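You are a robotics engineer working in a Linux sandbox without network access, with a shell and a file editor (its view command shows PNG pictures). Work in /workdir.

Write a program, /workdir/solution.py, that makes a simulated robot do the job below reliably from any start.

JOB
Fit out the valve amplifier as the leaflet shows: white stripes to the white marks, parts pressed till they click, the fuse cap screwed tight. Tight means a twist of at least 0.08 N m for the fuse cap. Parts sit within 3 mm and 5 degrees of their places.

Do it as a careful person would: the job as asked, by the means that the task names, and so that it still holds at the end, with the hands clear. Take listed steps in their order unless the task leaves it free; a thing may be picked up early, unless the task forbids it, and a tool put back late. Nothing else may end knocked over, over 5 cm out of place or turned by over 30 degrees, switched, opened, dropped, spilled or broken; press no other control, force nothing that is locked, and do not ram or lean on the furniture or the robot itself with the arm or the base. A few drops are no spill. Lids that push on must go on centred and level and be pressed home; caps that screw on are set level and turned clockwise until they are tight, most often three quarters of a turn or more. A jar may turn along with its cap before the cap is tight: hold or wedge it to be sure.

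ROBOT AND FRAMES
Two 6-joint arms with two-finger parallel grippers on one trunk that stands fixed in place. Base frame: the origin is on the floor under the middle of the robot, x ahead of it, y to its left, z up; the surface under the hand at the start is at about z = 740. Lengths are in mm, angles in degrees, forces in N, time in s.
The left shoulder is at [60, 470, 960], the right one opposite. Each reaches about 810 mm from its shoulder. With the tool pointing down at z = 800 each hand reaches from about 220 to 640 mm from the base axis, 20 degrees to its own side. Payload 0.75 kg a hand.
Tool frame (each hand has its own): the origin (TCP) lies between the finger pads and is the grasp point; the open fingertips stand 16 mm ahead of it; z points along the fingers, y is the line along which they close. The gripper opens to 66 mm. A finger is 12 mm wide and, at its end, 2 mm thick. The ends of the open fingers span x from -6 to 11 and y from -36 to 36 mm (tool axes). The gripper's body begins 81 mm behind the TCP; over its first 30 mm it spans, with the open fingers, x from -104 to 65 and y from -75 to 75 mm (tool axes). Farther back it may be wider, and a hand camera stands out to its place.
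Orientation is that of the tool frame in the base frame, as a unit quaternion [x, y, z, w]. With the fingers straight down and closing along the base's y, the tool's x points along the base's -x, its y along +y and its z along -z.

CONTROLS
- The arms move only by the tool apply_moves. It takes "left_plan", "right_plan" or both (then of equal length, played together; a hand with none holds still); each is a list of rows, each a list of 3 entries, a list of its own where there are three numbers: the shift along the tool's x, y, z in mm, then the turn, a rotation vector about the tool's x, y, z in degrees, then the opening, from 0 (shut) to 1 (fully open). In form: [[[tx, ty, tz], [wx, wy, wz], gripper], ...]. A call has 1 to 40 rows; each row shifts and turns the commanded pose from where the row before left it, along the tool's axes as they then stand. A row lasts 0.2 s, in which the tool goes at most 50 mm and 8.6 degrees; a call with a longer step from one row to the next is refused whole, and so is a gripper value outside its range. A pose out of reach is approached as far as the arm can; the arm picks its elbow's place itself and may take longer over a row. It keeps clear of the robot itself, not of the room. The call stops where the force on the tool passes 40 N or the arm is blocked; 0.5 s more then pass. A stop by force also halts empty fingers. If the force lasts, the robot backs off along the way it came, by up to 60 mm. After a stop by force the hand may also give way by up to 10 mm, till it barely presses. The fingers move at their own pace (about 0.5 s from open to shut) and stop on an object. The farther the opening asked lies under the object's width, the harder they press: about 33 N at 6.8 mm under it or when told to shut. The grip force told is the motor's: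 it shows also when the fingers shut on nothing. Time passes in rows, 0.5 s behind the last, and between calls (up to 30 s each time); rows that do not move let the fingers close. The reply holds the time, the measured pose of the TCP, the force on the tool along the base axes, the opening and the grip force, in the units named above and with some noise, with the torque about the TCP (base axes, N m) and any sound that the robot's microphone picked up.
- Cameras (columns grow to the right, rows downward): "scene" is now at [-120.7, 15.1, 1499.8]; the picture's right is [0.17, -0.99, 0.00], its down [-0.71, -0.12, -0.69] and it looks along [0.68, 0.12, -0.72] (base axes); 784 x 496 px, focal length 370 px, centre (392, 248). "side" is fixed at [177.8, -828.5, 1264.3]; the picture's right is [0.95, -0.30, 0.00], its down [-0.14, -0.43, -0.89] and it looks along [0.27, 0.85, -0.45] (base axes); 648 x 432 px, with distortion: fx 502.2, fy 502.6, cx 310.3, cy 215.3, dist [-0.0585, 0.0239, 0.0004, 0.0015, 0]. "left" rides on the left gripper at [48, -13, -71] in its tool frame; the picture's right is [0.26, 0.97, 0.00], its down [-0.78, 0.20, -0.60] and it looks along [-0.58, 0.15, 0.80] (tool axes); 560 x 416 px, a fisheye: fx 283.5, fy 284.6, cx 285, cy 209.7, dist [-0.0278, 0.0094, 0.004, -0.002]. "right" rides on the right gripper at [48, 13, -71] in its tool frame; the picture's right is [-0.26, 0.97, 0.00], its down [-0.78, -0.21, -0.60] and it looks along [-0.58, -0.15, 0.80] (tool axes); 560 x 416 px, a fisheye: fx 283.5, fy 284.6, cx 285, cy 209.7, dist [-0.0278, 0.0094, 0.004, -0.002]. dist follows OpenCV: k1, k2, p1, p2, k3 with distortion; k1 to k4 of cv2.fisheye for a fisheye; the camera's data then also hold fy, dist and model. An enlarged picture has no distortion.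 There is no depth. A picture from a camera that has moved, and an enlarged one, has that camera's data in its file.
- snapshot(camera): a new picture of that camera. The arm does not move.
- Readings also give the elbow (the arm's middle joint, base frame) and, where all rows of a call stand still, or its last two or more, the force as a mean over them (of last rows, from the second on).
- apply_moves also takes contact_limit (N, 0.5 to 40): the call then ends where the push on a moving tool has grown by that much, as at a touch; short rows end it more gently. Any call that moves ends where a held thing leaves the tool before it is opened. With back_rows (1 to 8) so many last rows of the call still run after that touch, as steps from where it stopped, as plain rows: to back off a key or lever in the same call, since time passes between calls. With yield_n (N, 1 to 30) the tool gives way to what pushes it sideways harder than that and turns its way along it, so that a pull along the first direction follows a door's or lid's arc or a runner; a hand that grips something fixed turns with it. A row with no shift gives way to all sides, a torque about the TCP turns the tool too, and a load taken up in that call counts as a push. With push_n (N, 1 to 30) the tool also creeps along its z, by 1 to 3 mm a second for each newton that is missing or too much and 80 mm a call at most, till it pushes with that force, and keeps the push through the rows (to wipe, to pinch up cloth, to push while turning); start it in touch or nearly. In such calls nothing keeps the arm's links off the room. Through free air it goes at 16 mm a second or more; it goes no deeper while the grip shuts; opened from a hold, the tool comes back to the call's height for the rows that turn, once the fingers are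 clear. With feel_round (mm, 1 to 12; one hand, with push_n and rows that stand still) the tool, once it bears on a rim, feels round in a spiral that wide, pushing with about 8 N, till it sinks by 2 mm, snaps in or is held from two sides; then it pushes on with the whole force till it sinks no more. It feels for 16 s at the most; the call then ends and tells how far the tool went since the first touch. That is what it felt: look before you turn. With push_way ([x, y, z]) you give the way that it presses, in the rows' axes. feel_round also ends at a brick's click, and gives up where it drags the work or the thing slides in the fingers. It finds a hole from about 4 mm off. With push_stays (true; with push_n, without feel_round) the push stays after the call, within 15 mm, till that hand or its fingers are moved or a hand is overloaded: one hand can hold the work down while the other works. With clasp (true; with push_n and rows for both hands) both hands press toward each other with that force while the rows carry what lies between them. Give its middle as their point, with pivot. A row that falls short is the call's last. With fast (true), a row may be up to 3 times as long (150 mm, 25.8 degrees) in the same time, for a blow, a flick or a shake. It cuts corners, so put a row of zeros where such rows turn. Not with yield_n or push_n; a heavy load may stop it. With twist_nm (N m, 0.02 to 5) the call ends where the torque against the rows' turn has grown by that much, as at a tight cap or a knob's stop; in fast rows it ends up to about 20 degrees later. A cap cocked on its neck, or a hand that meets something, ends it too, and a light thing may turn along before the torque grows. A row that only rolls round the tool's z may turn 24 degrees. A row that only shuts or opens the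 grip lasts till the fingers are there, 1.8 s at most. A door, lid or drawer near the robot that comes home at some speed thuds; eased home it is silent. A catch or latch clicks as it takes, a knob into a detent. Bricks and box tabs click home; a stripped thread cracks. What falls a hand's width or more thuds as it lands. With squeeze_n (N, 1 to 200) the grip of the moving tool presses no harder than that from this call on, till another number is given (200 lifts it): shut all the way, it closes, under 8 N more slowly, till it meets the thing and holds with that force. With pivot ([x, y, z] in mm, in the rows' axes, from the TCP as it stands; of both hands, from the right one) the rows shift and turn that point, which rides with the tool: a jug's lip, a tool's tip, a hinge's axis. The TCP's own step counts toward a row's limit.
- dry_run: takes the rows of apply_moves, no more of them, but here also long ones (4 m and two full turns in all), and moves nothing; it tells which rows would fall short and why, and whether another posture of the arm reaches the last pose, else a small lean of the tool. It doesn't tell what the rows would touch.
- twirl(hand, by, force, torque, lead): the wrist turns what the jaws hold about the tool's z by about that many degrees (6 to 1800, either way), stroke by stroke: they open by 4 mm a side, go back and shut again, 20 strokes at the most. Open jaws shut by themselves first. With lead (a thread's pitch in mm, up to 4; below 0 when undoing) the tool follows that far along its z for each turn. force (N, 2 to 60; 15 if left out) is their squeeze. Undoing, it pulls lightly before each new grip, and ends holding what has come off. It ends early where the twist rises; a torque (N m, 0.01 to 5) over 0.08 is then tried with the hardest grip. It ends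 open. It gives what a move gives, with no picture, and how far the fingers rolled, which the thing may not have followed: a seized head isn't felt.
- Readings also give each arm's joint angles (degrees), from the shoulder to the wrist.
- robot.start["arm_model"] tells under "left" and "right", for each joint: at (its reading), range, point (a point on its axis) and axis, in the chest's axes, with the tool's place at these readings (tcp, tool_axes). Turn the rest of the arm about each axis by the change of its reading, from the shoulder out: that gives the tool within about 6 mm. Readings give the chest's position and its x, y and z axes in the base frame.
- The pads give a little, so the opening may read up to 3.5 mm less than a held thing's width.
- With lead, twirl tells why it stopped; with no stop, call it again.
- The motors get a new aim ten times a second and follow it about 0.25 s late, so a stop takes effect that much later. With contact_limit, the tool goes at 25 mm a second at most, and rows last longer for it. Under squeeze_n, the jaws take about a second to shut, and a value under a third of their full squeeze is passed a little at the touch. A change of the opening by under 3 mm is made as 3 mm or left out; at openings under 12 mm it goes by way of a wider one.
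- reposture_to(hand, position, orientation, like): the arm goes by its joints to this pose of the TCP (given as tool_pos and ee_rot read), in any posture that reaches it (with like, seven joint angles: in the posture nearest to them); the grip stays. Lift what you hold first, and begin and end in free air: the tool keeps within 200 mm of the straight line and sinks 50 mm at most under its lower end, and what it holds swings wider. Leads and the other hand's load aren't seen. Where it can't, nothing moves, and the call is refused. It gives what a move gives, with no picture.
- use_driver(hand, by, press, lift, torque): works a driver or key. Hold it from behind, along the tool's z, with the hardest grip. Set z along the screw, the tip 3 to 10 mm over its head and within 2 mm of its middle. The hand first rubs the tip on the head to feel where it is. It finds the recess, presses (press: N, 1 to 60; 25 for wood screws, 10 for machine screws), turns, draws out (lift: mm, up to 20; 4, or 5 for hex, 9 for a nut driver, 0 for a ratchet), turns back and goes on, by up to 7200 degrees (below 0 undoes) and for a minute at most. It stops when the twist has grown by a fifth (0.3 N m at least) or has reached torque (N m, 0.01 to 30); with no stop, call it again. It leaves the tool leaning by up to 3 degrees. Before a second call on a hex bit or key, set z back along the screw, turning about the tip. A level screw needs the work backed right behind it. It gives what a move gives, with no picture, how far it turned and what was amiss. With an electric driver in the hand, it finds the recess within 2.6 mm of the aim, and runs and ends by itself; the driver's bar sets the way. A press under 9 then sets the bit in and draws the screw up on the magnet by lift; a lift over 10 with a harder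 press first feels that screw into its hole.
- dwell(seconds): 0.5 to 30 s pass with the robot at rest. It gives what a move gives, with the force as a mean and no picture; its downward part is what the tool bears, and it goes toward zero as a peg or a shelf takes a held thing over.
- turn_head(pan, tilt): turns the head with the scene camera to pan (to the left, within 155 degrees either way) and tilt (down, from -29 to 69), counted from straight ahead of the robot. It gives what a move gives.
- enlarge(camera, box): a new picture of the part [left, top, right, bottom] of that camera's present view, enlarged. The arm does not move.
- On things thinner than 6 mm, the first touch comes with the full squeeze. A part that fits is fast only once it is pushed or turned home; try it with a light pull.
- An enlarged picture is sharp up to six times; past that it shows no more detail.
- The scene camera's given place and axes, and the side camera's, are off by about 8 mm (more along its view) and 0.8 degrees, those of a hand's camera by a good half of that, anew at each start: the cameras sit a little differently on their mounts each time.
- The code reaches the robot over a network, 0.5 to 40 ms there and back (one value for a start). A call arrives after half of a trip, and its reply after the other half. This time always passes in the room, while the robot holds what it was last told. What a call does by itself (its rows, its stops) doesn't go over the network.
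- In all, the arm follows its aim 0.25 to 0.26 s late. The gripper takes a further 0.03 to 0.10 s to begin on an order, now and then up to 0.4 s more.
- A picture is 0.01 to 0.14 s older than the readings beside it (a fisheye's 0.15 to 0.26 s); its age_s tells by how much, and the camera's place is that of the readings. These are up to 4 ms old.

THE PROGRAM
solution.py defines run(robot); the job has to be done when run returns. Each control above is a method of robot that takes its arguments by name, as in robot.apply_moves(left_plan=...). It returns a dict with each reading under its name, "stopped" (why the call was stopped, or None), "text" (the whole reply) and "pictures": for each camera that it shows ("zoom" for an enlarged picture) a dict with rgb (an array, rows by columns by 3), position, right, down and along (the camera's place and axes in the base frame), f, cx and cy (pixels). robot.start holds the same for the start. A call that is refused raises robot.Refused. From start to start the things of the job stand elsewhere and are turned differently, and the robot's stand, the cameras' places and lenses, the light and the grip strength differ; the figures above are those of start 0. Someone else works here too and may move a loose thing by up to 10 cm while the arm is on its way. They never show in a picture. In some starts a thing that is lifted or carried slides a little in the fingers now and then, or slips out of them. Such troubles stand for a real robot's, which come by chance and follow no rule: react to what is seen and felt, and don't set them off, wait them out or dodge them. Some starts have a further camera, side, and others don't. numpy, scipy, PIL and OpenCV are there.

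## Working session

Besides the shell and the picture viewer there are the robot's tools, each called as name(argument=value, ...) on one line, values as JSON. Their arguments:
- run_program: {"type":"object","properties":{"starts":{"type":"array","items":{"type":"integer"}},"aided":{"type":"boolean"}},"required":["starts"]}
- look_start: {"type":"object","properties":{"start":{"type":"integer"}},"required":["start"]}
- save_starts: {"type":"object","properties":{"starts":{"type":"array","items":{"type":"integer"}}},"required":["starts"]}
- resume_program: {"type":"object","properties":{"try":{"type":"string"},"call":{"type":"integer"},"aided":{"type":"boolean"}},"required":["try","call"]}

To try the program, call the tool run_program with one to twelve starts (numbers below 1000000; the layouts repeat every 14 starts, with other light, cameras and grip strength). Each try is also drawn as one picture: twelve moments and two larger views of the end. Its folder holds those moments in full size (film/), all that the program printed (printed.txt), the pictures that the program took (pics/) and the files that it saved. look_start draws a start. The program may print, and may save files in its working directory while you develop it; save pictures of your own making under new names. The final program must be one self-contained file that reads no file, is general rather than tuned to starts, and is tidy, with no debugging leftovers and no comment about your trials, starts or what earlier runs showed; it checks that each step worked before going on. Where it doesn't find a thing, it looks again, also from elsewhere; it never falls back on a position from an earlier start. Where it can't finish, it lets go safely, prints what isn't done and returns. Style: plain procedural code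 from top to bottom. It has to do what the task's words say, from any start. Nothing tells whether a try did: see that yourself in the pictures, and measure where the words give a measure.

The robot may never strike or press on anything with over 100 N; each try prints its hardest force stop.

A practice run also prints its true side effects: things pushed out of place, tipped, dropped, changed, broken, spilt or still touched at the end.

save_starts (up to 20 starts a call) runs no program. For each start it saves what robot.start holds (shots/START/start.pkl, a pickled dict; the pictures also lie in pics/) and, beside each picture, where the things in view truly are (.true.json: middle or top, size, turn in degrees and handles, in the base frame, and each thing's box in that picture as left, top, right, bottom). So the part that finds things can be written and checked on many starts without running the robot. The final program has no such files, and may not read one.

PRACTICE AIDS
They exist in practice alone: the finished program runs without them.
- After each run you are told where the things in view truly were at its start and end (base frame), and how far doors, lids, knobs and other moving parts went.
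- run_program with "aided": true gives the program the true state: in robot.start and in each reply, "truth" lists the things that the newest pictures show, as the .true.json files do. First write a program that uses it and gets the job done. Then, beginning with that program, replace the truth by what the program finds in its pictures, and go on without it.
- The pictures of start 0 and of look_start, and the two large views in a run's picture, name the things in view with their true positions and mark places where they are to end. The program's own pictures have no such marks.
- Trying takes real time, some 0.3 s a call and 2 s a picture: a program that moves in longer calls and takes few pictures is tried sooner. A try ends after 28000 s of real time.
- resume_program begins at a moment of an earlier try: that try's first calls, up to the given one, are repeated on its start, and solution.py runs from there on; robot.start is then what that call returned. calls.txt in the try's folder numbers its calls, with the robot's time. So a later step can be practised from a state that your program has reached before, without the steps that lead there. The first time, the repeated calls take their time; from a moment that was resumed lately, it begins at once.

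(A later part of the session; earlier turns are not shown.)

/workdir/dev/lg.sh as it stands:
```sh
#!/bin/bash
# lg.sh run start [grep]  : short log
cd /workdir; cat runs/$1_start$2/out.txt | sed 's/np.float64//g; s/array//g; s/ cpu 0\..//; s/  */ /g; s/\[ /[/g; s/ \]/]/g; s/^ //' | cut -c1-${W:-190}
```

run_program(starts=[200,201,202,203,204,205,206,207,208,209])

```text
start 200: the program ran to its end; ended at 1460 s after 900 calls; force stops 0; side effects: none; picture: runs/039_start200/film.png
truly, at the start (base frame, mm): amplifier chassis middle [576.0, 23.0, 789.0], turned 175.0 degrees; fuse middle [555.0, -180.0, 764.0], turned -90.0 degrees; transformer cover middle [553.0, -358.0, 776.0], turned -111.0 degrees; large valve middle [528.0, 251.0, 768.0], turned -61.0 degrees; large valve middle [709.0, 436.0, 767.0], turned -4.0 degrees; brown-based valve middle [579.0, 148.0, 755.0], turned -113.0 degrees; small valve middle [602.0, 383.0, 758.0], turned 31.0 degrees; small valve middle [584.0, 459.0, 758.0], turned 29.0 degrees; valve screen middle [453.0, 452.0, 766.0], turned 2.0 degrees; valve screen middle [467.0, 320.0, 786.0], turned -89.0 degrees; capacitor middle [656.0, -195.0, 763.0], turned -131.0 degrees; capacitor middle [700.0, -320.0, 763.0], turned -179.0 degrees; grey knob middle [428.0, -182.0, 757.0], turned 54.0 degrees; black knob middle [469.0, -292.0, 757.0], turned 149.0 degrees; grey knob middle [314.0, -237.0, 749.0], turned 107.0 degrees; fuse cap middle [627.0, -335.0, 760.0], turned 68.0 degrees
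truly, at the end (base frame, mm): amplifier chassis middle [406.0, 26.0, 789.0], turned 176.0 degrees; fuse middle [284.0, -27.0, 804.0], turned 116.0 degrees; transformer cover middle [506.0, -33.0, 816.0], turned -5.0 degrees; large valve middle [446.0, 36.0, 848.0], turned 176.0 degrees; large valve middle [367.0, 41.0, 848.0], turned 176.0 degrees; brown-based valve middle [431.0, -36.0, 838.0], turned 176.0 degrees; small valve middle [512.0, 37.0, 824.0], turned 177.0 degrees; small valve middle [302.0, 52.0, 824.0], turned 175.0 degrees; valve screen middle [512.0, 37.0, 826.0], turned -50.0 degrees; valve screen middle [302.0, 52.0, 826.0], turned 10.0 degrees; capacitor middle [329.0, -30.0, 818.0], turned -101.0 degrees; capacitor middle [376.0, -34.0, 818.0], turned -173.0 degrees; grey knob middle [485.0, 91.0, 800.0], turned 175.0 degrees; black knob middle [411.0, 96.0, 800.0], turned 175.0 degrees; grey knob middle [336.0, 101.0, 800.0], turned 175.0 degrees; fuse cap middle [284.0, -27.0, 813.0], turned -118.0 degrees
Trouble: a move was stopped (stopped in row 1 (left hand): the held thing left the tool; the commanded pose is now the measured one).
Trouble: there is no free way for the arm.
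The amplifier is fitted out.

start 201: the program ran to its end; ended at 1523 s after 891 calls; force stops 1, the hardest at 40 N; side effects: none; picture: runs/039_start201/film.png
truly, at the start (base frame, mm): amplifier chassis middle [535.0, 50.0, 789.0], turned -153.0 degrees; fuse middle [555.0, -180.0, 764.0], turned -90.0 degrees; transformer cover middle [555.0, -335.0, 776.0], turned -90.0 degrees; large valve middle [589.0, 402.0, 767.0], turned 37.0 degrees; large valve middle [700.0, 305.0, 767.0], turned -163.0 degrees; brown-based valve middle [646.0, 433.0, 762.0], turned -98.0 degrees; small valve middle [543.0, 295.0, 758.0], turned -110.0 degrees; small valve middle [770.0, 436.0, 750.0], turned 142.0 degrees; valve screen middle [336.0, 280.0, 758.0], turned 42.0 degrees; valve screen middle [454.0, 387.0, 766.0], turned -65.0 degrees; capacitor middle [605.0, -231.0, 763.0], turned -144.0 degrees; capacitor middle [665.0, -381.0, 763.0], turned 155.0 degrees; grey knob middle [377.0, -173.0, 749.0], turned 120.0 degrees; black knob middle [480.0, -291.0, 757.0], turned -37.0 degrees; grey knob middle [483.0, -358.0, 757.0], turned -125.0 degrees; fuse cap middle [612.0, -166.0, 760.0], turned -44.0 degrees
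truly, at the end (base frame, mm): amplifier chassis middle [396.0, 24.0, 789.0], turned -179.0 degrees; fuse middle [279.0, -40.0, 804.0], turned 91.0 degrees; transformer cover middle [501.0, -27.0, 816.0], turned 1.0 degrees; large valve middle [435.0, 37.0, 848.0], turned -178.0 degrees; large valve middle [355.0, 35.0, 848.0], turned -179.0 degrees; brown-based valve middle [427.0, -36.0, 838.0], turned -178.0 degrees; small valve middle [500.0, 44.0, 824.0], turned -178.0 degrees; small valve middle [290.0, 40.0, 824.0], turned -179.0 degrees; valve screen middle [290.0, 40.0, 826.0], turned 150.0 degrees; valve screen middle [500.0, 44.0, 826.0], turned -47.0 degrees; capacitor middle [372.0, -39.0, 818.0], turned -160.0 degrees; capacitor middle [324.0, -40.0, 818.0], turned -69.0 degrees; grey knob middle [319.0, 92.0, 800.0], turned -179.0 degrees; black knob middle [394.0, 94.0, 800.0], turned -179.0 degrees; grey knob middle [469.0, 95.0, 800.0], turned 179.0 degrees; fuse cap middle [279.0, -41.0, 813.0], turned -163.0 degrees
Trouble: a move was stopped (stopped in row 1 (left hand): the force on the tool passed its limit at 40 N (the readings are from after the stop); the commanded pose is now the measured one).
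The amplifier is fitted out.

start 202: the program ran to its end; ended at 1471 s after 853 calls; force stops 0; side effects: none; picture: runs/039_start202/film.png
truly, at the start (base frame, mm): amplifier chassis middle [550.0, 60.0, 789.0], turned -90.0 degrees; fuse middle [567.0, -172.0, 764.0], turned -89.0 degrees; transformer cover middle [572.0, -293.0, 776.0], turned -137.0 degrees; large valve middle [528.0, 446.0, 767.0], turned 42.0 degrees; large valve middle [685.0, 267.0, 768.0], turned -179.0 degrees; brown-based valve middle [675.0, 366.0, 762.0], turned 143.0 degrees; small valve middle [557.0, 251.0, 762.0], turned -140.0 degrees; small valve middle [624.0, 416.0, 758.0], turned 175.0 degrees; valve screen middle [453.0, 365.0, 766.0], turned 39.0 degrees; valve screen middle [353.0, 465.0, 758.0], turned 80.0 degrees; capacitor middle [691.0, -313.0, 763.0], turned 147.0 degrees; capacitor middle [677.0, -209.0, 763.0], turned 73.0 degrees; grey knob middle [334.0, -69.0, 749.0], turned 38.0 degrees; black knob middle [375.0, -346.0, 749.0], turned -81.0 degrees; grey knob middle [457.0, -346.0, 757.0], turned 164.0 degrees; fuse cap middle [616.0, -165.0, 760.0], turned 57.0 degrees
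truly, at the end (base frame, mm): amplifier chassis middle [339.0, 55.0, 789.0], turned -91.0 degrees; fuse middle [400.0, -64.0, 804.0], turned -180.0 degrees; transformer cover middle [391.0, 158.0, 816.0], turned 89.0 degrees; large valve middle [327.0, 95.0, 848.0], turned -91.0 degrees; large valve middle [326.0, 15.0, 848.0], turned -91.0 degrees; brown-based valve middle [399.0, 84.0, 838.0], turned -91.0 degrees; small valve middle [319.0, -50.0, 824.0], turned -90.0 degrees; small valve middle [322.0, 160.0, 824.0], turned -90.0 degrees; valve screen middle [319.0, -50.0, 826.0], turned -156.0 degrees; valve screen middle [322.0, 160.0, 826.0], turned 47.0 degrees; capacitor middle [400.0, -19.0, 818.0], turned -28.0 degrees; capacitor middle [400.0, 29.0, 818.0], turned 98.0 degrees; grey knob middle [268.0, -19.0, 800.0], turned -91.0 degrees; black knob middle [269.0, 56.0, 800.0], turned -91.0 degrees; grey knob middle [270.0, 131.0, 800.0], turned -91.0 degrees; fuse cap middle [399.0, -64.0, 813.0], turned -32.0 degrees
Trouble: a place is out of reach.
Trouble: the seat of the brown-based valve is out of reach.
The amplifier is fitted out.

start 203: the program ran to its end; ended at 579 s after 254 calls; force stops 0; side effects: none; picture: runs/039_start203/film.png
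truly, at the start (base frame, mm): amplifier chassis middle [547.0, 84.0, 789.0], turned 178.0 degrees; fuse middle [531.0, -199.0, 764.0], turned -81.0 degrees; transformer cover middle [641.0, -214.0, 776.0], turned -150.0 degrees; large valve middle [520.0, 263.0, 771.0], turned 140.0 degrees; large valve middle [613.0, 469.0, 767.0], turned 141.0 degrees; brown-based valve middle [713.0, 437.0, 766.0], turned -84.0 degrees; small valve middle [669.0, 331.0, 758.0], turned -144.0 degrees; small valve middle [568.0, 340.0, 758.0], turned 83.0 degrees; valve screen middle [485.0, 374.0, 766.0], turned -17.0 degrees; valve screen middle [319.0, 233.0, 758.0], turned -95.0 degrees; capacitor middle [687.0, -307.0, 763.0], turned 123.0 degrees; capacitor middle [642.0, -367.0, 763.0], turned 98.0 degrees; grey knob middle [392.0, -83.0, 749.0], turned 66.0 degrees; black knob middle [469.0, -307.0, 757.0], turned 124.0 degrees; grey knob middle [462.0, -411.0, 757.0], turned -35.0 degrees; fuse cap middle [549.0, -356.0, 760.0], turned -154.0 degrees
truly, at the end (base frame, mm): amplifier chassis middle [398.0, 31.0, 789.0], turned -178.0 degrees; fuse middle [532.0, -199.0, 764.0], turned -81.0 degrees; transformer cover middle [753.0, -177.0, 768.0], turned 22.0 degrees; large valve middle [520.0, 263.0, 771.0], turned 140.0 degrees; large valve middle [613.0, 469.0, 767.0], turned 141.0 degrees; brown-based valve middle [713.0, 437.0, 766.0], turned -84.0 degrees; small valve middle [669.0, 331.0, 758.0], turned -144.0 degrees; small valve middle [568.0, 340.0, 758.0], turned 83.0 degrees; valve screen middle [485.0, 374.0, 766.0], turned -17.0 degrees; valve screen middle [319.0, 233.0, 758.0], turned -95.0 degrees; capacitor middle [685.0, -308.0, 763.0], turned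 179.0 degrees; capacitor middle [640.0, -366.0, 763.0], turned 158.0 degrees; grey knob middle [392.0, -120.0, 749.0], turned 151.0 degrees; black knob middle [470.0, -307.0, 757.0], turned 123.0 degrees; grey knob middle [463.0, -411.0, 757.0], turned -35.0 degrees; fuse cap middle [550.0, -357.0, 760.0], turned -154.0 degrees
Trouble: the grasp on the transformer cover missed.
Trouble: the grasp on the transformer cover missed.
Trouble: the grasp on the transformer cover missed.
Trouble: there is no grasp on the transformer cover.
Trouble: there is no grasp on the transformer cover.
Trouble: there is no grasp on the transformer cover.
Trouble: there is no grasp on the transformer cover.
Trouble: the transformer cover is not where it was.
Giving up: a step failed again and again.
Not done: the transformer cover is not fitted; the fuse is not fitted; the fuse cap is not fitted; the fuse cap is not screwed tight; the capacitor is not fitted; the capacitor is not fitted; the small valve is not fitted; the small valve is not fitted; the brown-based valve is not fitted; the screen is not fitted; the screen is not fitted; the large valve is not fitted; the large valve is not fitted; the black knob is not fitted; the grey knob is not fitted; the grey knob is not fitted.

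start 204: the program ran to its end; ended at 1536 s after 930 calls; force stops 0; side effects: none; picture: runs/039_start204/film.png
truly, at the start (base frame, mm): amplifier chassis middle [554.0, 2.0, 789.0], turned -92.0 degrees; fuse middle [571.0, -240.0, 764.0], turned -93.0 degrees; transformer cover middle [635.0, -257.0, 776.0], turned 0.0 degrees; large valve middle [685.0, 419.0, 767.0], turned -173.0 degrees; large valve middle [704.0, 245.0, 768.0], turned 90.0 degrees; brown-based valve middle [583.0, 318.0, 763.0], turned -138.0 degrees; small valve middle [523.0, 264.0, 758.0], turned 150.0 degrees; small valve middle [531.0, 308.0, 758.0], turned 120.0 degrees; valve screen middle [353.0, 454.0, 758.0], turned 78.0 degrees; valve screen middle [327.0, 277.0, 758.0], turned -107.0 degrees; capacitor middle [699.0, -253.0, 763.0], turned -65.0 degrees; capacitor middle [530.0, -413.0, 763.0], turned -141.0 degrees; grey knob middle [338.0, -143.0, 749.0], turned 88.0 degrees; black knob middle [463.0, -302.0, 757.0], turned -67.0 degrees; grey knob middle [356.0, -362.0, 749.0], turned 101.0 degrees; fuse cap middle [538.0, -308.0, 760.0], turned -87.0 degrees
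truly, at the end (base frame, mm): amplifier chassis middle [344.0, 24.0, 789.0], turned -90.0 degrees; fuse middle [406.0, -94.0, 804.0], turned 177.0 degrees; transformer cover middle [395.0, 128.0, 816.0], turned 90.0 degrees; large valve middle [332.0, -16.0, 848.0], turned -90.0 degrees; large valve middle [331.0, 64.0, 848.0], turned -90.0 degrees; brown-based valve middle [403.0, 54.0, 838.0], turned -90.0 degrees; small valve middle [325.0, 129.0, 824.0], turned -90.0 degrees; small valve middle [326.0, -81.0, 824.0], turned -90.0 degrees; valve screen middle [326.0, -81.0, 826.0], turned -96.0 degrees; valve screen middle [325.0, 129.0, 826.0], turned 158.0 degrees; capacitor middle [406.0, -49.0, 818.0], turned -161.0 degrees; capacitor middle [406.0, -1.0, 818.0], turned 176.0 degrees; grey knob middle [274.0, -52.0, 800.0], turned -91.0 degrees; black knob middle [274.0, 23.0, 800.0], turned -90.0 degrees; grey knob middle [273.0, 98.0, 800.0], turned -90.0 degrees; fuse cap middle [406.0, -94.0, 813.0], turned 127.0 degrees
Trouble: a move was stopped (stopped in row 7 (left hand): the held thing left the tool; the commanded pose is now the measured one).
Trouble: the small valve does not go into its seat.
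The amplifier is fitted out.

start 205: the program ran to its end; ended at 1637 s after 954 calls; force stops 0; side effects: none; picture: runs/039_start205/film.png
truly, at the start (base frame, mm): amplifier chassis middle [549.0, 43.0, 789.0], turned 170.0 degrees; fuse middle [556.0, -175.0, 764.0], turned -87.0 degrees; transformer cover middle [530.0, -337.0, 776.0], turned -34.0 degrees; large valve middle [708.0, 431.0, 773.0], turned 63.0 degrees; large valve middle [574.0, 292.0, 767.0], turned 95.0 degrees; brown-based valve middle [556.0, 357.0, 763.0], turned 75.0 degrees; small valve middle [530.0, 437.0, 758.0], turned -121.0 degrees; small valve middle [599.0, 392.0, 758.0], turned -173.0 degrees; valve screen middle [290.0, 249.0, 758.0], turned 94.0 degrees; valve screen middle [297.0, 428.0, 758.0], turned 105.0 degrees; capacitor middle [660.0, -164.0, 763.0], turned -96.0 degrees; capacitor middle [708.0, -350.0, 763.0], turned -173.0 degrees; grey knob middle [463.0, -144.0, 757.0], turned 161.0 degrees; black knob middle [470.0, -248.0, 757.0], turned 76.0 degrees; grey knob middle [357.0, -284.0, 749.0], turned 59.0 degrees; fuse cap middle [576.0, -215.0, 760.0], turned -150.0 degrees
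truly, at the end (base frame, mm): amplifier chassis middle [399.0, 22.0, 789.0], turned 174.0 degrees; fuse middle [275.0, -27.0, 804.0], turned 87.0 degrees; transformer cover middle [496.0, -42.0, 816.0], turned -7.0 degrees; large valve middle [440.0, 29.0, 848.0], turned 174.0 degrees; large valve middle [361.0, 38.0, 848.0], turned 174.0 degrees; brown-based valve middle [422.0, -41.0, 838.0], turned 174.0 degrees; small valve middle [297.0, 51.0, 824.0], turned 173.0 degrees; small valve middle [505.0, 28.0, 824.0], turned 173.0 degrees; valve screen middle [297.0, 51.0, 826.0], turned 143.0 degrees; valve screen middle [505.0, 28.0, 826.0], turned 26.0 degrees; capacitor middle [367.0, -37.0, 818.0], turned -79.0 degrees; capacitor middle [320.0, -32.0, 818.0], turned -107.0 degrees; grey knob middle [481.0, 83.0, 800.0], turned 173.0 degrees; black knob middle [407.0, 91.0, 800.0], turned 173.0 degrees; grey knob middle [332.0, 100.0, 800.0], turned 174.0 degrees; fuse cap middle [275.0, -27.0, 813.0], turned -82.0 degrees
Trouble: a move was stopped (stopped in row 2 (right hand): the arm was blocked; the commanded pose is now the measured one).
Trouble: a move was stopped (stopped in row 2 (left hand): the arm was blocked; the commanded pose is now the measured one).
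Trouble: a move was stopped (stopped in row 2 (right hand): the arm was blocked; the commanded pose is now the measured one).
Trouble: a move was stopped (stopped in row 2 (right hand): the arm was blocked; the commanded pose is now the measured one).
The amplifier is fitted out.

start 206: the program ran to its end; ended at 1420 s after 820 calls; force stops 0; side effects: none; picture: runs/039_start206/film.png
truly, at the start (base frame, mm): amplifier chassis middle [528.0, 93.0, 789.0], turned -2.0 degrees; fuse middle [560.0, -168.0, 764.0], turned -89.0 degrees; transformer cover middle [599.0, -306.0, 776.0], turned 87.0 degrees; large valve middle [549.0, 415.0, 767.0], turned -104.0 degrees; large valve middle [745.0, 379.0, 764.0], turned -67.0 degrees; brown-based valve middle [585.0, 255.0, 766.0], turned -129.0 degrees; small valve middle [545.0, 369.0, 758.0], turned -54.0 degrees; small valve middle [719.0, 322.0, 762.0], turned -82.0 degrees; valve screen middle [339.0, 278.0, 758.0], turned -63.0 degrees; valve screen middle [354.0, 383.0, 758.0], turned 114.0 degrees; capacitor middle [614.0, -179.0, 763.0], turned -91.0 degrees; capacitor middle [672.0, -343.0, 763.0], turned -168.0 degrees; grey knob middle [507.0, -192.0, 757.0], turned 41.0 degrees; black knob middle [450.0, -304.0, 757.0], turned 36.0 degrees; grey knob middle [345.0, -365.0, 749.0], turned -108.0 degrees; fuse cap middle [641.0, -240.0, 760.0], turned 169.0 degrees
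truly, at the end (base frame, mm): amplifier chassis middle [403.0, 39.0, 789.0], turned 1.0 degrees; fuse middle [520.0, 102.0, 804.0], turned -120.0 degrees; transformer cover middle [298.0, 89.0, 816.0], turned -180.0 degrees; large valve middle [363.0, 26.0, 848.0], turned 1.0 degrees; large valve middle [443.0, 27.0, 848.0], turned 1.0 degrees; brown-based valve middle [372.0, 98.0, 838.0], turned 1.0 degrees; small valve middle [298.0, 20.0, 824.0], turned 1.0 degrees; small valve middle [508.0, 22.0, 824.0], turned 2.0 degrees; valve screen middle [508.0, 22.0, 826.0], turned 122.0 degrees; valve screen middle [298.0, 20.0, 826.0], turned 122.0 degrees; capacitor middle [475.0, 101.0, 818.0], turned -127.0 degrees; capacitor middle [427.0, 101.0, 818.0], turned 35.0 degrees; grey knob middle [329.0, -32.0, 800.0], turned 1.0 degrees; black knob middle [404.0, -31.0, 800.0], turned 0.0 degrees; grey knob middle [479.0, -31.0, 800.0], turned 2.0 degrees; fuse cap middle [520.0, 102.0, 813.0], turned 142.0 degrees
Trouble: the large valve is not to be seen in the hand.
Trouble: the large valve is not to be seen in the hand.
Trouble: the large valve is not to be seen in the hand.
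The amplifier is fitted out.

start 207: the program ran to its end; ended at 1284 s after 748 calls; force stops 1, the hardest at 40 N; side effects: none; picture: runs/039_start207/film.png
truly, at the start (base frame, mm): amplifier chassis middle [553.0, 47.0, 789.0], turned -88.0 degrees; fuse middle [570.0, -187.0, 764.0], turned -93.0 degrees; transformer cover middle [542.0, -354.0, 776.0], turned -151.0 degrees; large valve middle [585.0, 456.0, 767.0], turned 121.0 degrees; large valve middle [702.0, 277.0, 768.0], turned 33.0 degrees; brown-based valve middle [599.0, 328.0, 763.0], turned 152.0 degrees; small valve middle [553.0, 341.0, 758.0], turned 94.0 degrees; small valve middle [751.0, 375.0, 750.0], turned 47.0 degrees; valve screen middle [366.0, 334.0, 758.0], turned 93.0 degrees; valve screen middle [308.0, 222.0, 758.0], turned 162.0 degrees; capacitor middle [659.0, -264.0, 763.0], turned 122.0 degrees; capacitor middle [674.0, -356.0, 763.0], turned -174.0 degrees; grey knob middle [363.0, -106.0, 749.0], turned -82.0 degrees; black knob middle [465.0, -261.0, 757.0], turned -113.0 degrees; grey knob middle [327.0, -264.0, 749.0], turned 101.0 degrees; fuse cap middle [583.0, -153.0, 760.0], turned -83.0 degrees
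truly, at the end (base frame, mm): amplifier chassis middle [343.0, 46.0, 789.0], turned -91.0 degrees; fuse middle [404.0, -73.0, 804.0], turned 179.0 degrees; transformer cover middle [397.0, 150.0, 816.0], turned 89.0 degrees; large valve middle [332.0, 86.0, 848.0], turned -90.0 degrees; large valve middle [331.0, 6.0, 848.0], turned -90.0 degrees; brown-based valve middle [404.0, 75.0, 838.0], turned -90.0 degrees; small valve middle [326.0, 151.0, 824.0], turned -90.0 degrees; small valve middle [324.0, -59.0, 824.0], turned -91.0 degrees; valve screen middle [324.0, -59.0, 826.0], turned -88.0 degrees; valve screen middle [326.0, 151.0, 826.0], turned 156.0 degrees; capacitor middle [405.0, -28.0, 818.0], turned -80.0 degrees; capacitor middle [405.0, 20.0, 818.0], turned -137.0 degrees; grey knob middle [273.0, -29.0, 800.0], turned -90.0 degrees; black knob middle [273.0, 46.0, 800.0], turned -91.0 degrees; grey knob middle [274.0, 121.0, 800.0], turned -91.0 degrees; fuse cap middle [404.0, -73.0, 813.0], turned -170.0 degrees
Trouble: a move was stopped (stopped in row 1 (left hand): the force on the tool passed its limit at 40 N (the readings are from after the stop); the commanded pose is now the measured one).
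The amplifier is fitted out.

start 208: the program ran to its end; ended at 1429 s after 793 calls; force stops 0; side effects: none; picture: runs/039_start208/film.png
truly, at the start (base frame, mm): amplifier chassis middle [545.0, 50.0, 789.0], turned -89.0 degrees; fuse middle [570.0, -176.0, 764.0], turned -90.0 degrees; transformer cover middle [574.0, -362.0, 776.0], turned -87.0 degrees; large valve middle [523.0, 281.0, 768.0], turned -152.0 degrees; large valve middle [707.0, 364.0, 768.0], turned 81.0 degrees; brown-based valve middle [602.0, 344.0, 763.0], turned -166.0 degrees; small valve middle [566.0, 336.0, 758.0], turned -133.0 degrees; small valve middle [643.0, 223.0, 750.0], turned -88.0 degrees; valve screen middle [450.0, 496.0, 765.0], turned -104.0 degrees; valve screen middle [448.0, 445.0, 765.0], turned 48.0 degrees; capacitor middle [623.0, -191.0, 763.0], turned 117.0 degrees; capacitor middle [703.0, -195.0, 763.0], turned 152.0 degrees; grey knob middle [311.0, -122.0, 749.0], turned 67.0 degrees; black knob middle [451.0, -289.0, 757.0], turned -94.0 degrees; grey knob middle [460.0, -371.0, 757.0], turned 129.0 degrees; fuse cap middle [624.0, -300.0, 760.0], turned -14.0 degrees
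truly, at the end (base frame, mm): amplifier chassis middle [343.0, 52.0, 789.0], turned -91.0 degrees; fuse middle [403.0, -67.0, 804.0], turned 179.0 degrees; transformer cover middle [396.0, 156.0, 816.0], turned 89.0 degrees; large valve middle [332.0, 92.0, 848.0], turned -92.0 degrees; large valve middle [330.0, 12.0, 848.0], turned -91.0 degrees; brown-based valve middle [404.0, 81.0, 838.0], turned -91.0 degrees; small valve middle [323.0, -52.0, 824.0], turned -91.0 degrees; small valve middle [327.0, 157.0, 824.0], turned -91.0 degrees; valve screen middle [323.0, -52.0, 826.0], turned -75.0 degrees; valve screen middle [327.0, 157.0, 826.0], turned -168.0 degrees; capacitor middle [404.0, 26.0, 818.0], turned 167.0 degrees; capacitor middle [404.0, -22.0, 818.0], turned -162.0 degrees; grey knob middle [272.0, -22.0, 800.0], turned -91.0 degrees; black knob middle [273.0, 53.0, 800.0], turned -91.0 degrees; grey knob middle [274.0, 128.0, 800.0], turned -92.0 degrees; fuse cap middle [403.0, -67.0, 813.0], turned -85.0 degrees
Trouble: the grasp on the black knob missed.
The amplifier is fitted out.

start 209: the program ran to its end; ended at 1245 s after 610 calls; force stops 2, the hardest at 40 N; side effects: none; picture: runs/039_start209/film.png
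truly, at the start (base frame, mm): amplifier chassis middle [541.0, 63.0, 789.0], turned 169.0 degrees; fuse middle [568.0, -198.0, 764.0], turned -92.0 degrees; transformer cover middle [559.0, -380.0, 776.0], turned -87.0 degrees; large valve middle [534.0, 383.0, 767.0], turned -5.0 degrees; large valve middle [579.0, 512.0, 768.0], turned 64.0 degrees; brown-based valve middle [588.0, 392.0, 762.0], turned -145.0 degrees; small valve middle [686.0, 171.0, 750.0], turned -89.0 degrees; small valve middle [731.0, 294.0, 750.0], turned -178.0 degrees; valve screen middle [460.0, 408.0, 766.0], turned -40.0 degrees; valve screen middle [349.0, 424.0, 758.0], turned -51.0 degrees; capacitor middle [611.0, -176.0, 763.0], turned -46.0 degrees; capacitor middle [598.0, -251.0, 763.0], turned -107.0 degrees; grey knob middle [367.0, -223.0, 749.0], turned -87.0 degrees; black knob middle [459.0, -328.0, 757.0], turned 129.0 degrees; grey knob middle [348.0, -330.0, 749.0], turned 166.0 degrees; fuse cap middle [544.0, -266.0, 760.0], turned 131.0 degrees
truly, at the end (base frame, mm): amplifier chassis middle [396.0, 26.0, 789.0], turned 180.0 degrees; fuse middle [277.0, -35.0, 804.0], turned 147.0 degrees; transformer cover middle [500.0, -27.0, 816.0], turned -1.0 degrees; large valve middle [529.0, 386.0, 767.0], turned -1.0 degrees; large valve middle [572.0, 514.0, 768.0], turned 65.0 degrees; brown-based valve middle [582.0, 394.0, 763.0], turned -142.0 degrees; small valve middle [501.0, 43.0, 824.0], turned -180.0 degrees; small valve middle [762.0, 286.0, 750.0], turned -14.0 degrees; valve screen middle [454.0, 409.0, 766.0], turned -40.0 degrees; valve screen middle [349.0, 424.0, 758.0], turned -51.0 degrees; capacitor middle [322.0, -35.0, 818.0], turned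 160.0 degrees; capacitor middle [370.0, -36.0, 818.0], turned -72.0 degrees; grey knob middle [367.0, -223.0, 749.0], turned -87.0 degrees; black knob middle [459.0, -328.0, 757.0], turned 129.0 degrees; grey knob middle [348.0, -330.0, 749.0], turned 166.0 degrees; fuse cap middle [277.0, -35.0, 813.0], turned -44.0 degrees
Trouble: the grasp on the small valve missed.
Trouble: there is no grasp on the small valve.
Trouble: there is no grasp on the small valve.
Trouble: the grasp on the small valve missed.
Trouble: the grasp on the small valve missed.
Trouble: the grasp on the small valve missed.
Trouble: a move was stopped (stopped in row 5 (left hand): the force on the tool passed its limit at 40 N (the readings are from after the stop); the commanded pose is now the measured one).
Trouble: a move was stopped (stopped in row 11 (left hand): the force on the tool passed its limit at 40 N (the readings are from after the stop); the commanded pose is now the measured one).
Giving up: a step failed again and again.
Not done: the small valve is not fitted; the brown-based valve is not fitted; the screen is not fitted; the screen is not fitted; the large valve is not fitted; the large valve is not fitted; the black knob is not fitted; the grey knob is not fitted; the grey knob is not fitted.
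```

```bash
cd /workdir; W=230 sh dev/lg.sh 039 203 | grep -v "fit v\|drag pulls" | head -80
```

```text
75.6 #44 survey 20s 15 of 15 transfo/s85(639,-215) capacit/l92(622,-394) capacit/l77(683,-339) fuse ca/s85(544,-357) black k/s80(464,-307) brown-b/l52(735,464) large v/l54(619,512) large v/l52(544,301) screen/l71(474,337) screen/l
104.2 #48 look_closely v24 grey knob standing 81/77s 80/77s 80/77s moved [-1. -0. 1.] 0
110.4 #52 close_on ['right', (25.0)] (True, 24.1)
112.4 #53 pick_up [] ('grey knob', 'right', 'z12 t-24 turn120', 'cost 0.1', False, ([387.7, -83.7, 741.5]), 'q', ([42.5, 35.9, 94.2, 30.8, 38.7, -74.6])) cpu 1.3
122.2 #58 set_down ['right'] [390. -119.1 740.]
122.2 #58 choose_handles [] [('left', ([-40., -12., 13.]), 32, 0.8), ('right', ([118., 62., 14.]), 24, 0.6)]
153.7 #76 drag [] (([396.9, 28.4, 788. , -0. , -0. , -179.5]), [29.6, 17.4])
167.4 #83 check_chassis [] ((7.5), ([395.8, 30.7, 788. , -0. , -0. , -177.9]))
167.4 #89 survey 16s 15 of 15 transfo/s85(639,-215) capacit/l92(622,-394) capacit/l77(683,-339) fuse ca/s85(544,-357) black k/s80(464,-307) brown-b/l53(735,464) large v/l54(619,512) large v/l53(544,301) screen/l71(478,339) screen/
167.4 #89 ======== JOB 0 transformer cover
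167.4 #89 CHECKPOINT job 0
167.4 #89 make_room [] 
190.3 #91 look_closely v32 transformer cover standing 96/96s moved [-1. -1. -2.] 0
202.9 #97 close_on ['right', (58.0)] (False, 49.4)
205.2 #99 TROUBLE the grasp on the transformer cover missed in ['persist', 'fit_part', 'fit_part', 'take', 'pick_up']
205.2 #99 PRINT Trouble: the grasp on the transformer cover missed.
210.9 #103 check_chassis [] ((0.1), ([395.8, 30.6, 788. , -0. , -0. , -177.9]))
210.9 #109 survey 15s 15 of 15 transfo/s48(641,-219) capacit/l93(624,-395) capacit/l79(681,-339) fuse ca/s86(546,-358) black k/s80(464,-307) brown-b/l52(737,465) large v/l54(619,512) large v/l53(544,301) screen/l72(477,338) screen
210.9 #109 ======== JOB 0 transformer cover
210.9 #109 CHECKPOINT job 0
210.9 #109 make_room [] 
233.3 #111 look_closely v40 transformer cover standing 95/95s moved [-2. -1. -1.] 0
245.8 #117 close_on ['right', (58.0)] (False, 46.8)
248.1 #119 TROUBLE the grasp on the transformer cover missed in ['persist', 'fit_part', 'fit_part', 'take', 'pick_up']
248.1 #119 PRINT Trouble: the grasp on the transformer cover missed.
253.5 #123 check_chassis [] ((0.0), ([395.8, 30.6, 788. , -0. , -0. , -177.9]))
253.5 #129 survey 19s 15 of 15 capacit/l93(624,-395) capacit/l76(680,-339) fuse ca/s86(546,-358) black k/s80(465,-307) brown-b/l52(735,464) large v/l54(619,512) large v/l53(544,301) screen/l71(474,336) screen/l58(314,195) small v/
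253.5 #129 ======== JOB 0 transformer cover
253.5 #129 CHECKPOINT job 0
253.5 #129 make_room [] 
279.8 #131 look_closely v48 transformer cover standing 93/93s moved [-1. -1. -2.] 0
292.4 #137 close_on ['right', (58.0)] (False, 44.6)
292.4 #138 TEXT apply_moves None right hand out of reach, approached as far as the arm can: row 1 (row 1: the arm is stretched; short by 0.0 mm and 7.0 degrees)
296.6 #140 TROUBLE the grasp on the transformer cover missed in ['persist', 'fit_part', 'fit_part', 'take', 'pick_up']
296.6 #140 PRINT Trouble: the grasp on the transformer cover missed.
302.1 #144 check_chassis [] ((0.0), ([395.8, 30.6, 788. , -0. , -0. , -177.9]))
302.1 #150 survey 17s 15 of 15 transfo/s86(751,-178) capacit/l93(625,-395) capacit/l79(682,-340) fuse ca/s86(547,-358) black k/s80(465,-307) brown-b/l52(735,464) large v/l54(619,512) large v/l52(544,301) screen/l71(474,336) screen
302.1 #150 ======== JOB 0 transformer cover
302.1 #150 CHECKPOINT job 0
302.1 #150 make_room [] 
302.1 #150 TROUBLE there is no grasp on the transformer cover in ['persist', 'fit_part', 'fit_part', 'take', 'pick_up']
302.1 #150 PRINT Trouble: there is no grasp on the transformer cover.
323.6 #153 check_chassis [] ((0.0), ([395.8, 30.6, 788. , -0. , -0. , -177.9]))
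323.6 #159 survey 15s 15 of 15 transfo/s47(751,-178) capacit/l93(625,-395) capacit/l78(682,-340) fuse ca/s86(547,-358) black k/s80(465,-307) brown-b/l53(735,464) large v/l54(619,512) large v/l53(544,301) screen/l71(474,337) screen
323.6 #159 ======== JOB 0 transformer cover
323.6 #159 CHECKPOINT job 0
323.6 #159 make_room [] 
323.6 #159 TROUBLE there is no grasp on the transformer cover in ['persist', 'fit_part', 'fit_part', 'take', 'pick_up']
323.6 #159 PRINT Trouble: there is no grasp on the transformer cover.
343.2 #162 check_chassis [] ((0.0), ([395.8, 30.6, 788. , -0. , -0. , -177.9]))
343.2 #168 survey 17s 15 of 15 capacit/l93(625,-395) capacit/l79(682,-340) fuse ca/s86(547,-358) black k/s80(465,-307) brown-b/l52(735,464) large v/l54(619,512) large v/l53(544,301) screen/l71(474,337) screen/l59(315,195) small v/
343.2 #168 ======== JOB 0 transformer cover
343.2 #168 CHECKPOINT job 0
343.2 #168 make_room [] 
343.2 #168 TROUBLE there is no grasp on the transformer cover in ['persist', 'fit_part', 'fit_part', 'take', 'pick_up']
343.2 #168 PRINT Trouble: there is no grasp on the transformer cover.
365.4 #171 check_chassis [] ((0.0), ([395.8, 30.6, 788. , -0. , -0. , -177.9]))
365.4 #177 survey 20s 14 of 15 capacit/l94(625,-395) capacit/l79(682,-340) fuse ca/s86(547,-358) black k/s80(465,-307) brown-b/l52(737,465) large v/l54(619,512) large v/l52(544,301) screen/l71(474,337) screen/l59(315,195) small v/
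365.4 #177 ======== JOB 0 transformer cover
365.4 #177 CHECKPOINT job 0
391.9 #179 look_down ['left', 170, 250] True
391.9 #179 survey 1s 1 of 1 transfo/s22(320,155)
399.9 #182 look_down ['right', 170, 250] True
399.9 #182 survey 2s 0 of 1 
404.2 #184 look_down ['right', 170, 250] True
404.2 #184 survey 1s 0 of 1 
407.4 #186 look_down ['right', 170, 250] True
407.4 #186 survey 3s 0 of 1 
412.4 #188 look_down ['right', 170, 250] True
412.4 #188 survey 2s 0 of 1 
421.5 #190 look_down ['right', 170, 250] True
421.5 #190 survey 2s 0 of 1 
426.2 #192 look_down ['right', 170, 250] True
426.2 #192 survey 1s 0 of 1 
437.4 #195 look_down ['left', 170, 250] True
437.4 #195 survey 2s 0 of 1 
442.1 #197 look_down ['left', 170, 250] True
442.1 #197 survey 2s 0 of 1 
446.3 #199 look_down ['left', 170, 250] True
446.3 #199 survey 3s 0 of 1 
```

```bash
cd /workdir; W=200 sh dev/lg.sh 039 209 | grep -v "fit v\|drag pulls" | awk '/JOB 6/{p=1} p' | head -90
```

```text
597.3 #343 ======== JOB 6 small valve
597.3 #343 CHECKPOINT job 6
608.6 #346 look_closely v102 small valve lying 54/45l 39/26l moved [1. -0. 7.] 2
628.6 #359 survey 8s 9 of 9 black k/s83(458,-328) brown-b/l48(570,419) large v/l65(538,530) large v/l58(547,345) screen/l81(437,380) screen/l79(375,397) small v/l64(734,317) grey kn/s79(346,-330) grey
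628.6 #359 roll_aside [] [12. -0.1 0.] cpu 11.3
628.6 #359 make_room [] cpu 13.4
643.1 #361 look_closely v109 small valve lying 64/64l 45/28l moved [3. 1. -2.] 1
651.6 #367 close_on ['left', (20.8)] (False, 0.0)
653.6 #369 TROUBLE the grasp on the small valve missed in ['persist', 'fit_part', 'fit_part', 'take', 'pick_up']
653.6 #369 PRINT Trouble: the grasp on the small valve missed.
660.7 #374 check_chassis [] ((0.1), ([395.1, 25.8, 788. , 0. , 0. , 179.6]))
660.7 #380 survey 9s 9 of 9 black k/s83(458,-328) brown-b/l48(565,422) large v/l65(531,531) large v/l57(540,347) screen/l81(430,381) screen/l76(372,393) small v/l64(769,308) grey kn/s79(346,-330) grey
660.7 #380 ======== JOB 6 small valve
660.7 #380 CHECKPOINT job 6
660.7 #380 make_room [] cpu 1.4
660.7 #380 TROUBLE there is no grasp on the small valve in ['persist', 'fit_part', 'fit_part', 'take', 'pick_up']
660.7 #380 PRINT Trouble: there is no grasp on the small valve.
675.9 #383 check_chassis [] ((0.0), ([395. , 25.8, 788. , 0. , 0. , 179.6]))
675.9 #389 survey 13s 9 of 9 black k/s83(458,-328) brown-b/l48(565,422) large v/l65(531,531) large v/l60(542,347) screen/l81(430,381) screen/l76(372,393) grey kn/s81(347,-330) grey kn/s78(366,-223) sm
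675.9 #389 ======== JOB 6 small valve
675.9 #389 CHECKPOINT job 6
675.9 #389 make_room [] cpu 1.7
675.9 #389 TROUBLE there is no grasp on the small valve in ['persist', 'fit_part', 'fit_part', 'take', 'pick_up']
675.9 #389 PRINT Trouble: there is no grasp on the small valve.
694.9 #392 check_chassis [] ((0.0), ([395. , 25.8, 788. , 0. , 0. , 179.6]))
694.9 #398 survey 13s 8 of 9 black k/s83(458,-328) brown-b/l48(565,422) large v/l66(531,531) large v/l58(542,347) screen/l81(430,381) screen/l77(374,395) grey kn/s81(347,-330) grey kn/s78(366,-223)
694.9 #398 ======== JOB 6 small valve
694.9 #398 CHECKPOINT job 6
713.8 #400 look_down ['left', 170, 250] True
713.8 #400 survey 4s 0 of 1 
720.3 #402 look_down ['left', 170, 250] True
720.3 #402 survey 5s 1 of 1 small v/s21(540,311)
727.3 #404 look_down ['left', 170, 250] True
727.3 #404 survey 5s 1 of 1 small v/l21(505,236)
734.5 #406 look_down ['left', 170, 250] True
734.5 #406 survey 7s 0 of 1 
743.4 #408 look_down ['left', 170, 250] True
743.4 #408 survey 4s 1 of 1 small v/l36(461,538)
756.3 #411 look_down ['right', 170, 250] True
756.3 #411 survey 4s 0 of 1 
763.2 #413 look_down ['right', 170, 250] True
763.2 #413 survey 2s 0 of 1 
768.2 #415 look_down ['right', 170, 250] True
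768.2 #415 survey 1s 1 of 1 small v/l21(545,-411)
772.1 #417 look_down ['right', 170, 250] True
772.1 #417 survey 2s 0 of 1 
776.7 #419 look_down ['right', 170, 250] True
776.7 #419 survey 4s 0 of 1 
787.0 #421 look_down ['right', 170, 250] True
787.0 #421 survey 2s 1 of 1 small v/l42(290,-597)
787.0 #421 search [] cpu 40.9
787.0 #421 make_room [] 
792.2 #423 look_closely v142 small valve lying 40/40l 38/36l moved [14. -4. 4.] 10
794.1 #425 look_closely v143 small valve lying 42/40l 41/40l moved [-12. -1. 2.] 177
802.9 #430 look_down ['right', 160, 240] True
802.9 #430 look_closely v146 small valve lying 39/37l 38/36l moved [-84. 1. -5.] 4
815.7 #435 look_down ['right', 160, 240] True
815.7 #435 look_closely v149 small valve lying 25/25l 22/21l moved [40. -0. -0.] 6
822.2 #438 TEXT apply_moves None right hand out of reach, approached as far as the arm can: row 5 (row 5: the arm would meet the robot's body; short by 5.0 mm and 0.0 degrees)
824.5 #440 TEXT apply_moves None right hand out of reach, approached as far as the arm can: row 1 (row 1: the arm would meet the robot's body; short by 6.0 mm and 0.0 degrees)
825.9 #442 TEXT apply_moves None right hand out of reach, approached as far as the arm can: row 1 (row 1: the arm would meet the robot's body; short by 6.0 mm and 0.0 degrees)
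827.3 #444 TEXT apply_moves None right hand out of reach, approached as far as the arm can: row 1 (row 1: the arm would meet the robot's body; short by 6.0 mm and 0.0 degrees)
829.7 #446 close_on ['right', (20.4)] (False, 0.0)
831.7 #448 TROUBLE the grasp on the small valve missed in ['persist', 'fit_part', 'fit_part', 'take', 'pick_up']
831.7 #448 PRINT Trouble: the grasp on the small valve missed.
835.9 #452 check_chassis [] ((0.0), ([395. , 25.8, 788. , 0. , 0. , 179.6]))
835.9 #458 survey 14s 8 of 9 black k/s83(458,-328) brown-b/l48(565,422) large v/l66(531,531) large v/l60(542,347) screen/l81(430,381) screen/l76(372,393) grey kn/s81(347,-330) grey kn/s78(366,-223)
835.9 #458 ======== JOB 6 small valve
835.9 #458 CHECKPOINT job 6
856.1 #460 look_down ['left', 170, 250] True
856.1 #460 survey 4s 0 of 1 
862.4 #462 look_down ['left', 170, 250] True
862.4 #462 survey 6s 1 of 1 small v/s21(540,311)
870.5 #464 look_down ['left', 170, 250] True
870.5 #464 survey 5s 1 of 1 small v/l22(502,236)
878.4 #466 look_down ['left', 170, 250] True
878.4 #466 survey 6s 0 of 1 
886.7 #468 look_down ['left', 170, 250] True
886.7 #468 survey 5s 1 of 1 small v/l33(431,537)
900.3 #471 look_down ['right', 170, 250] True
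900.3 #471 survey 4s 1 of 1 small v/l26(569,-159)
906.8 #473 look_down ['right', 170, 250] True
906.8 #473 survey 2s 0 of 1 
911.6 #475 look_down ['right', 170, 250] True
911.6 #475 survey 2s 1 of 1 small v/l28(487,-408)
916.2 #477 look_down ['right', 170, 250] True
916.2 #477 survey 3s 1 of 1 small v/l20(314,-407)
921.9 #479 look_down ['right', 170, 250] True
921.9 #479 survey 3s 0 of 1 
931.5 #481 look_down ['right', 170, 250] True
```

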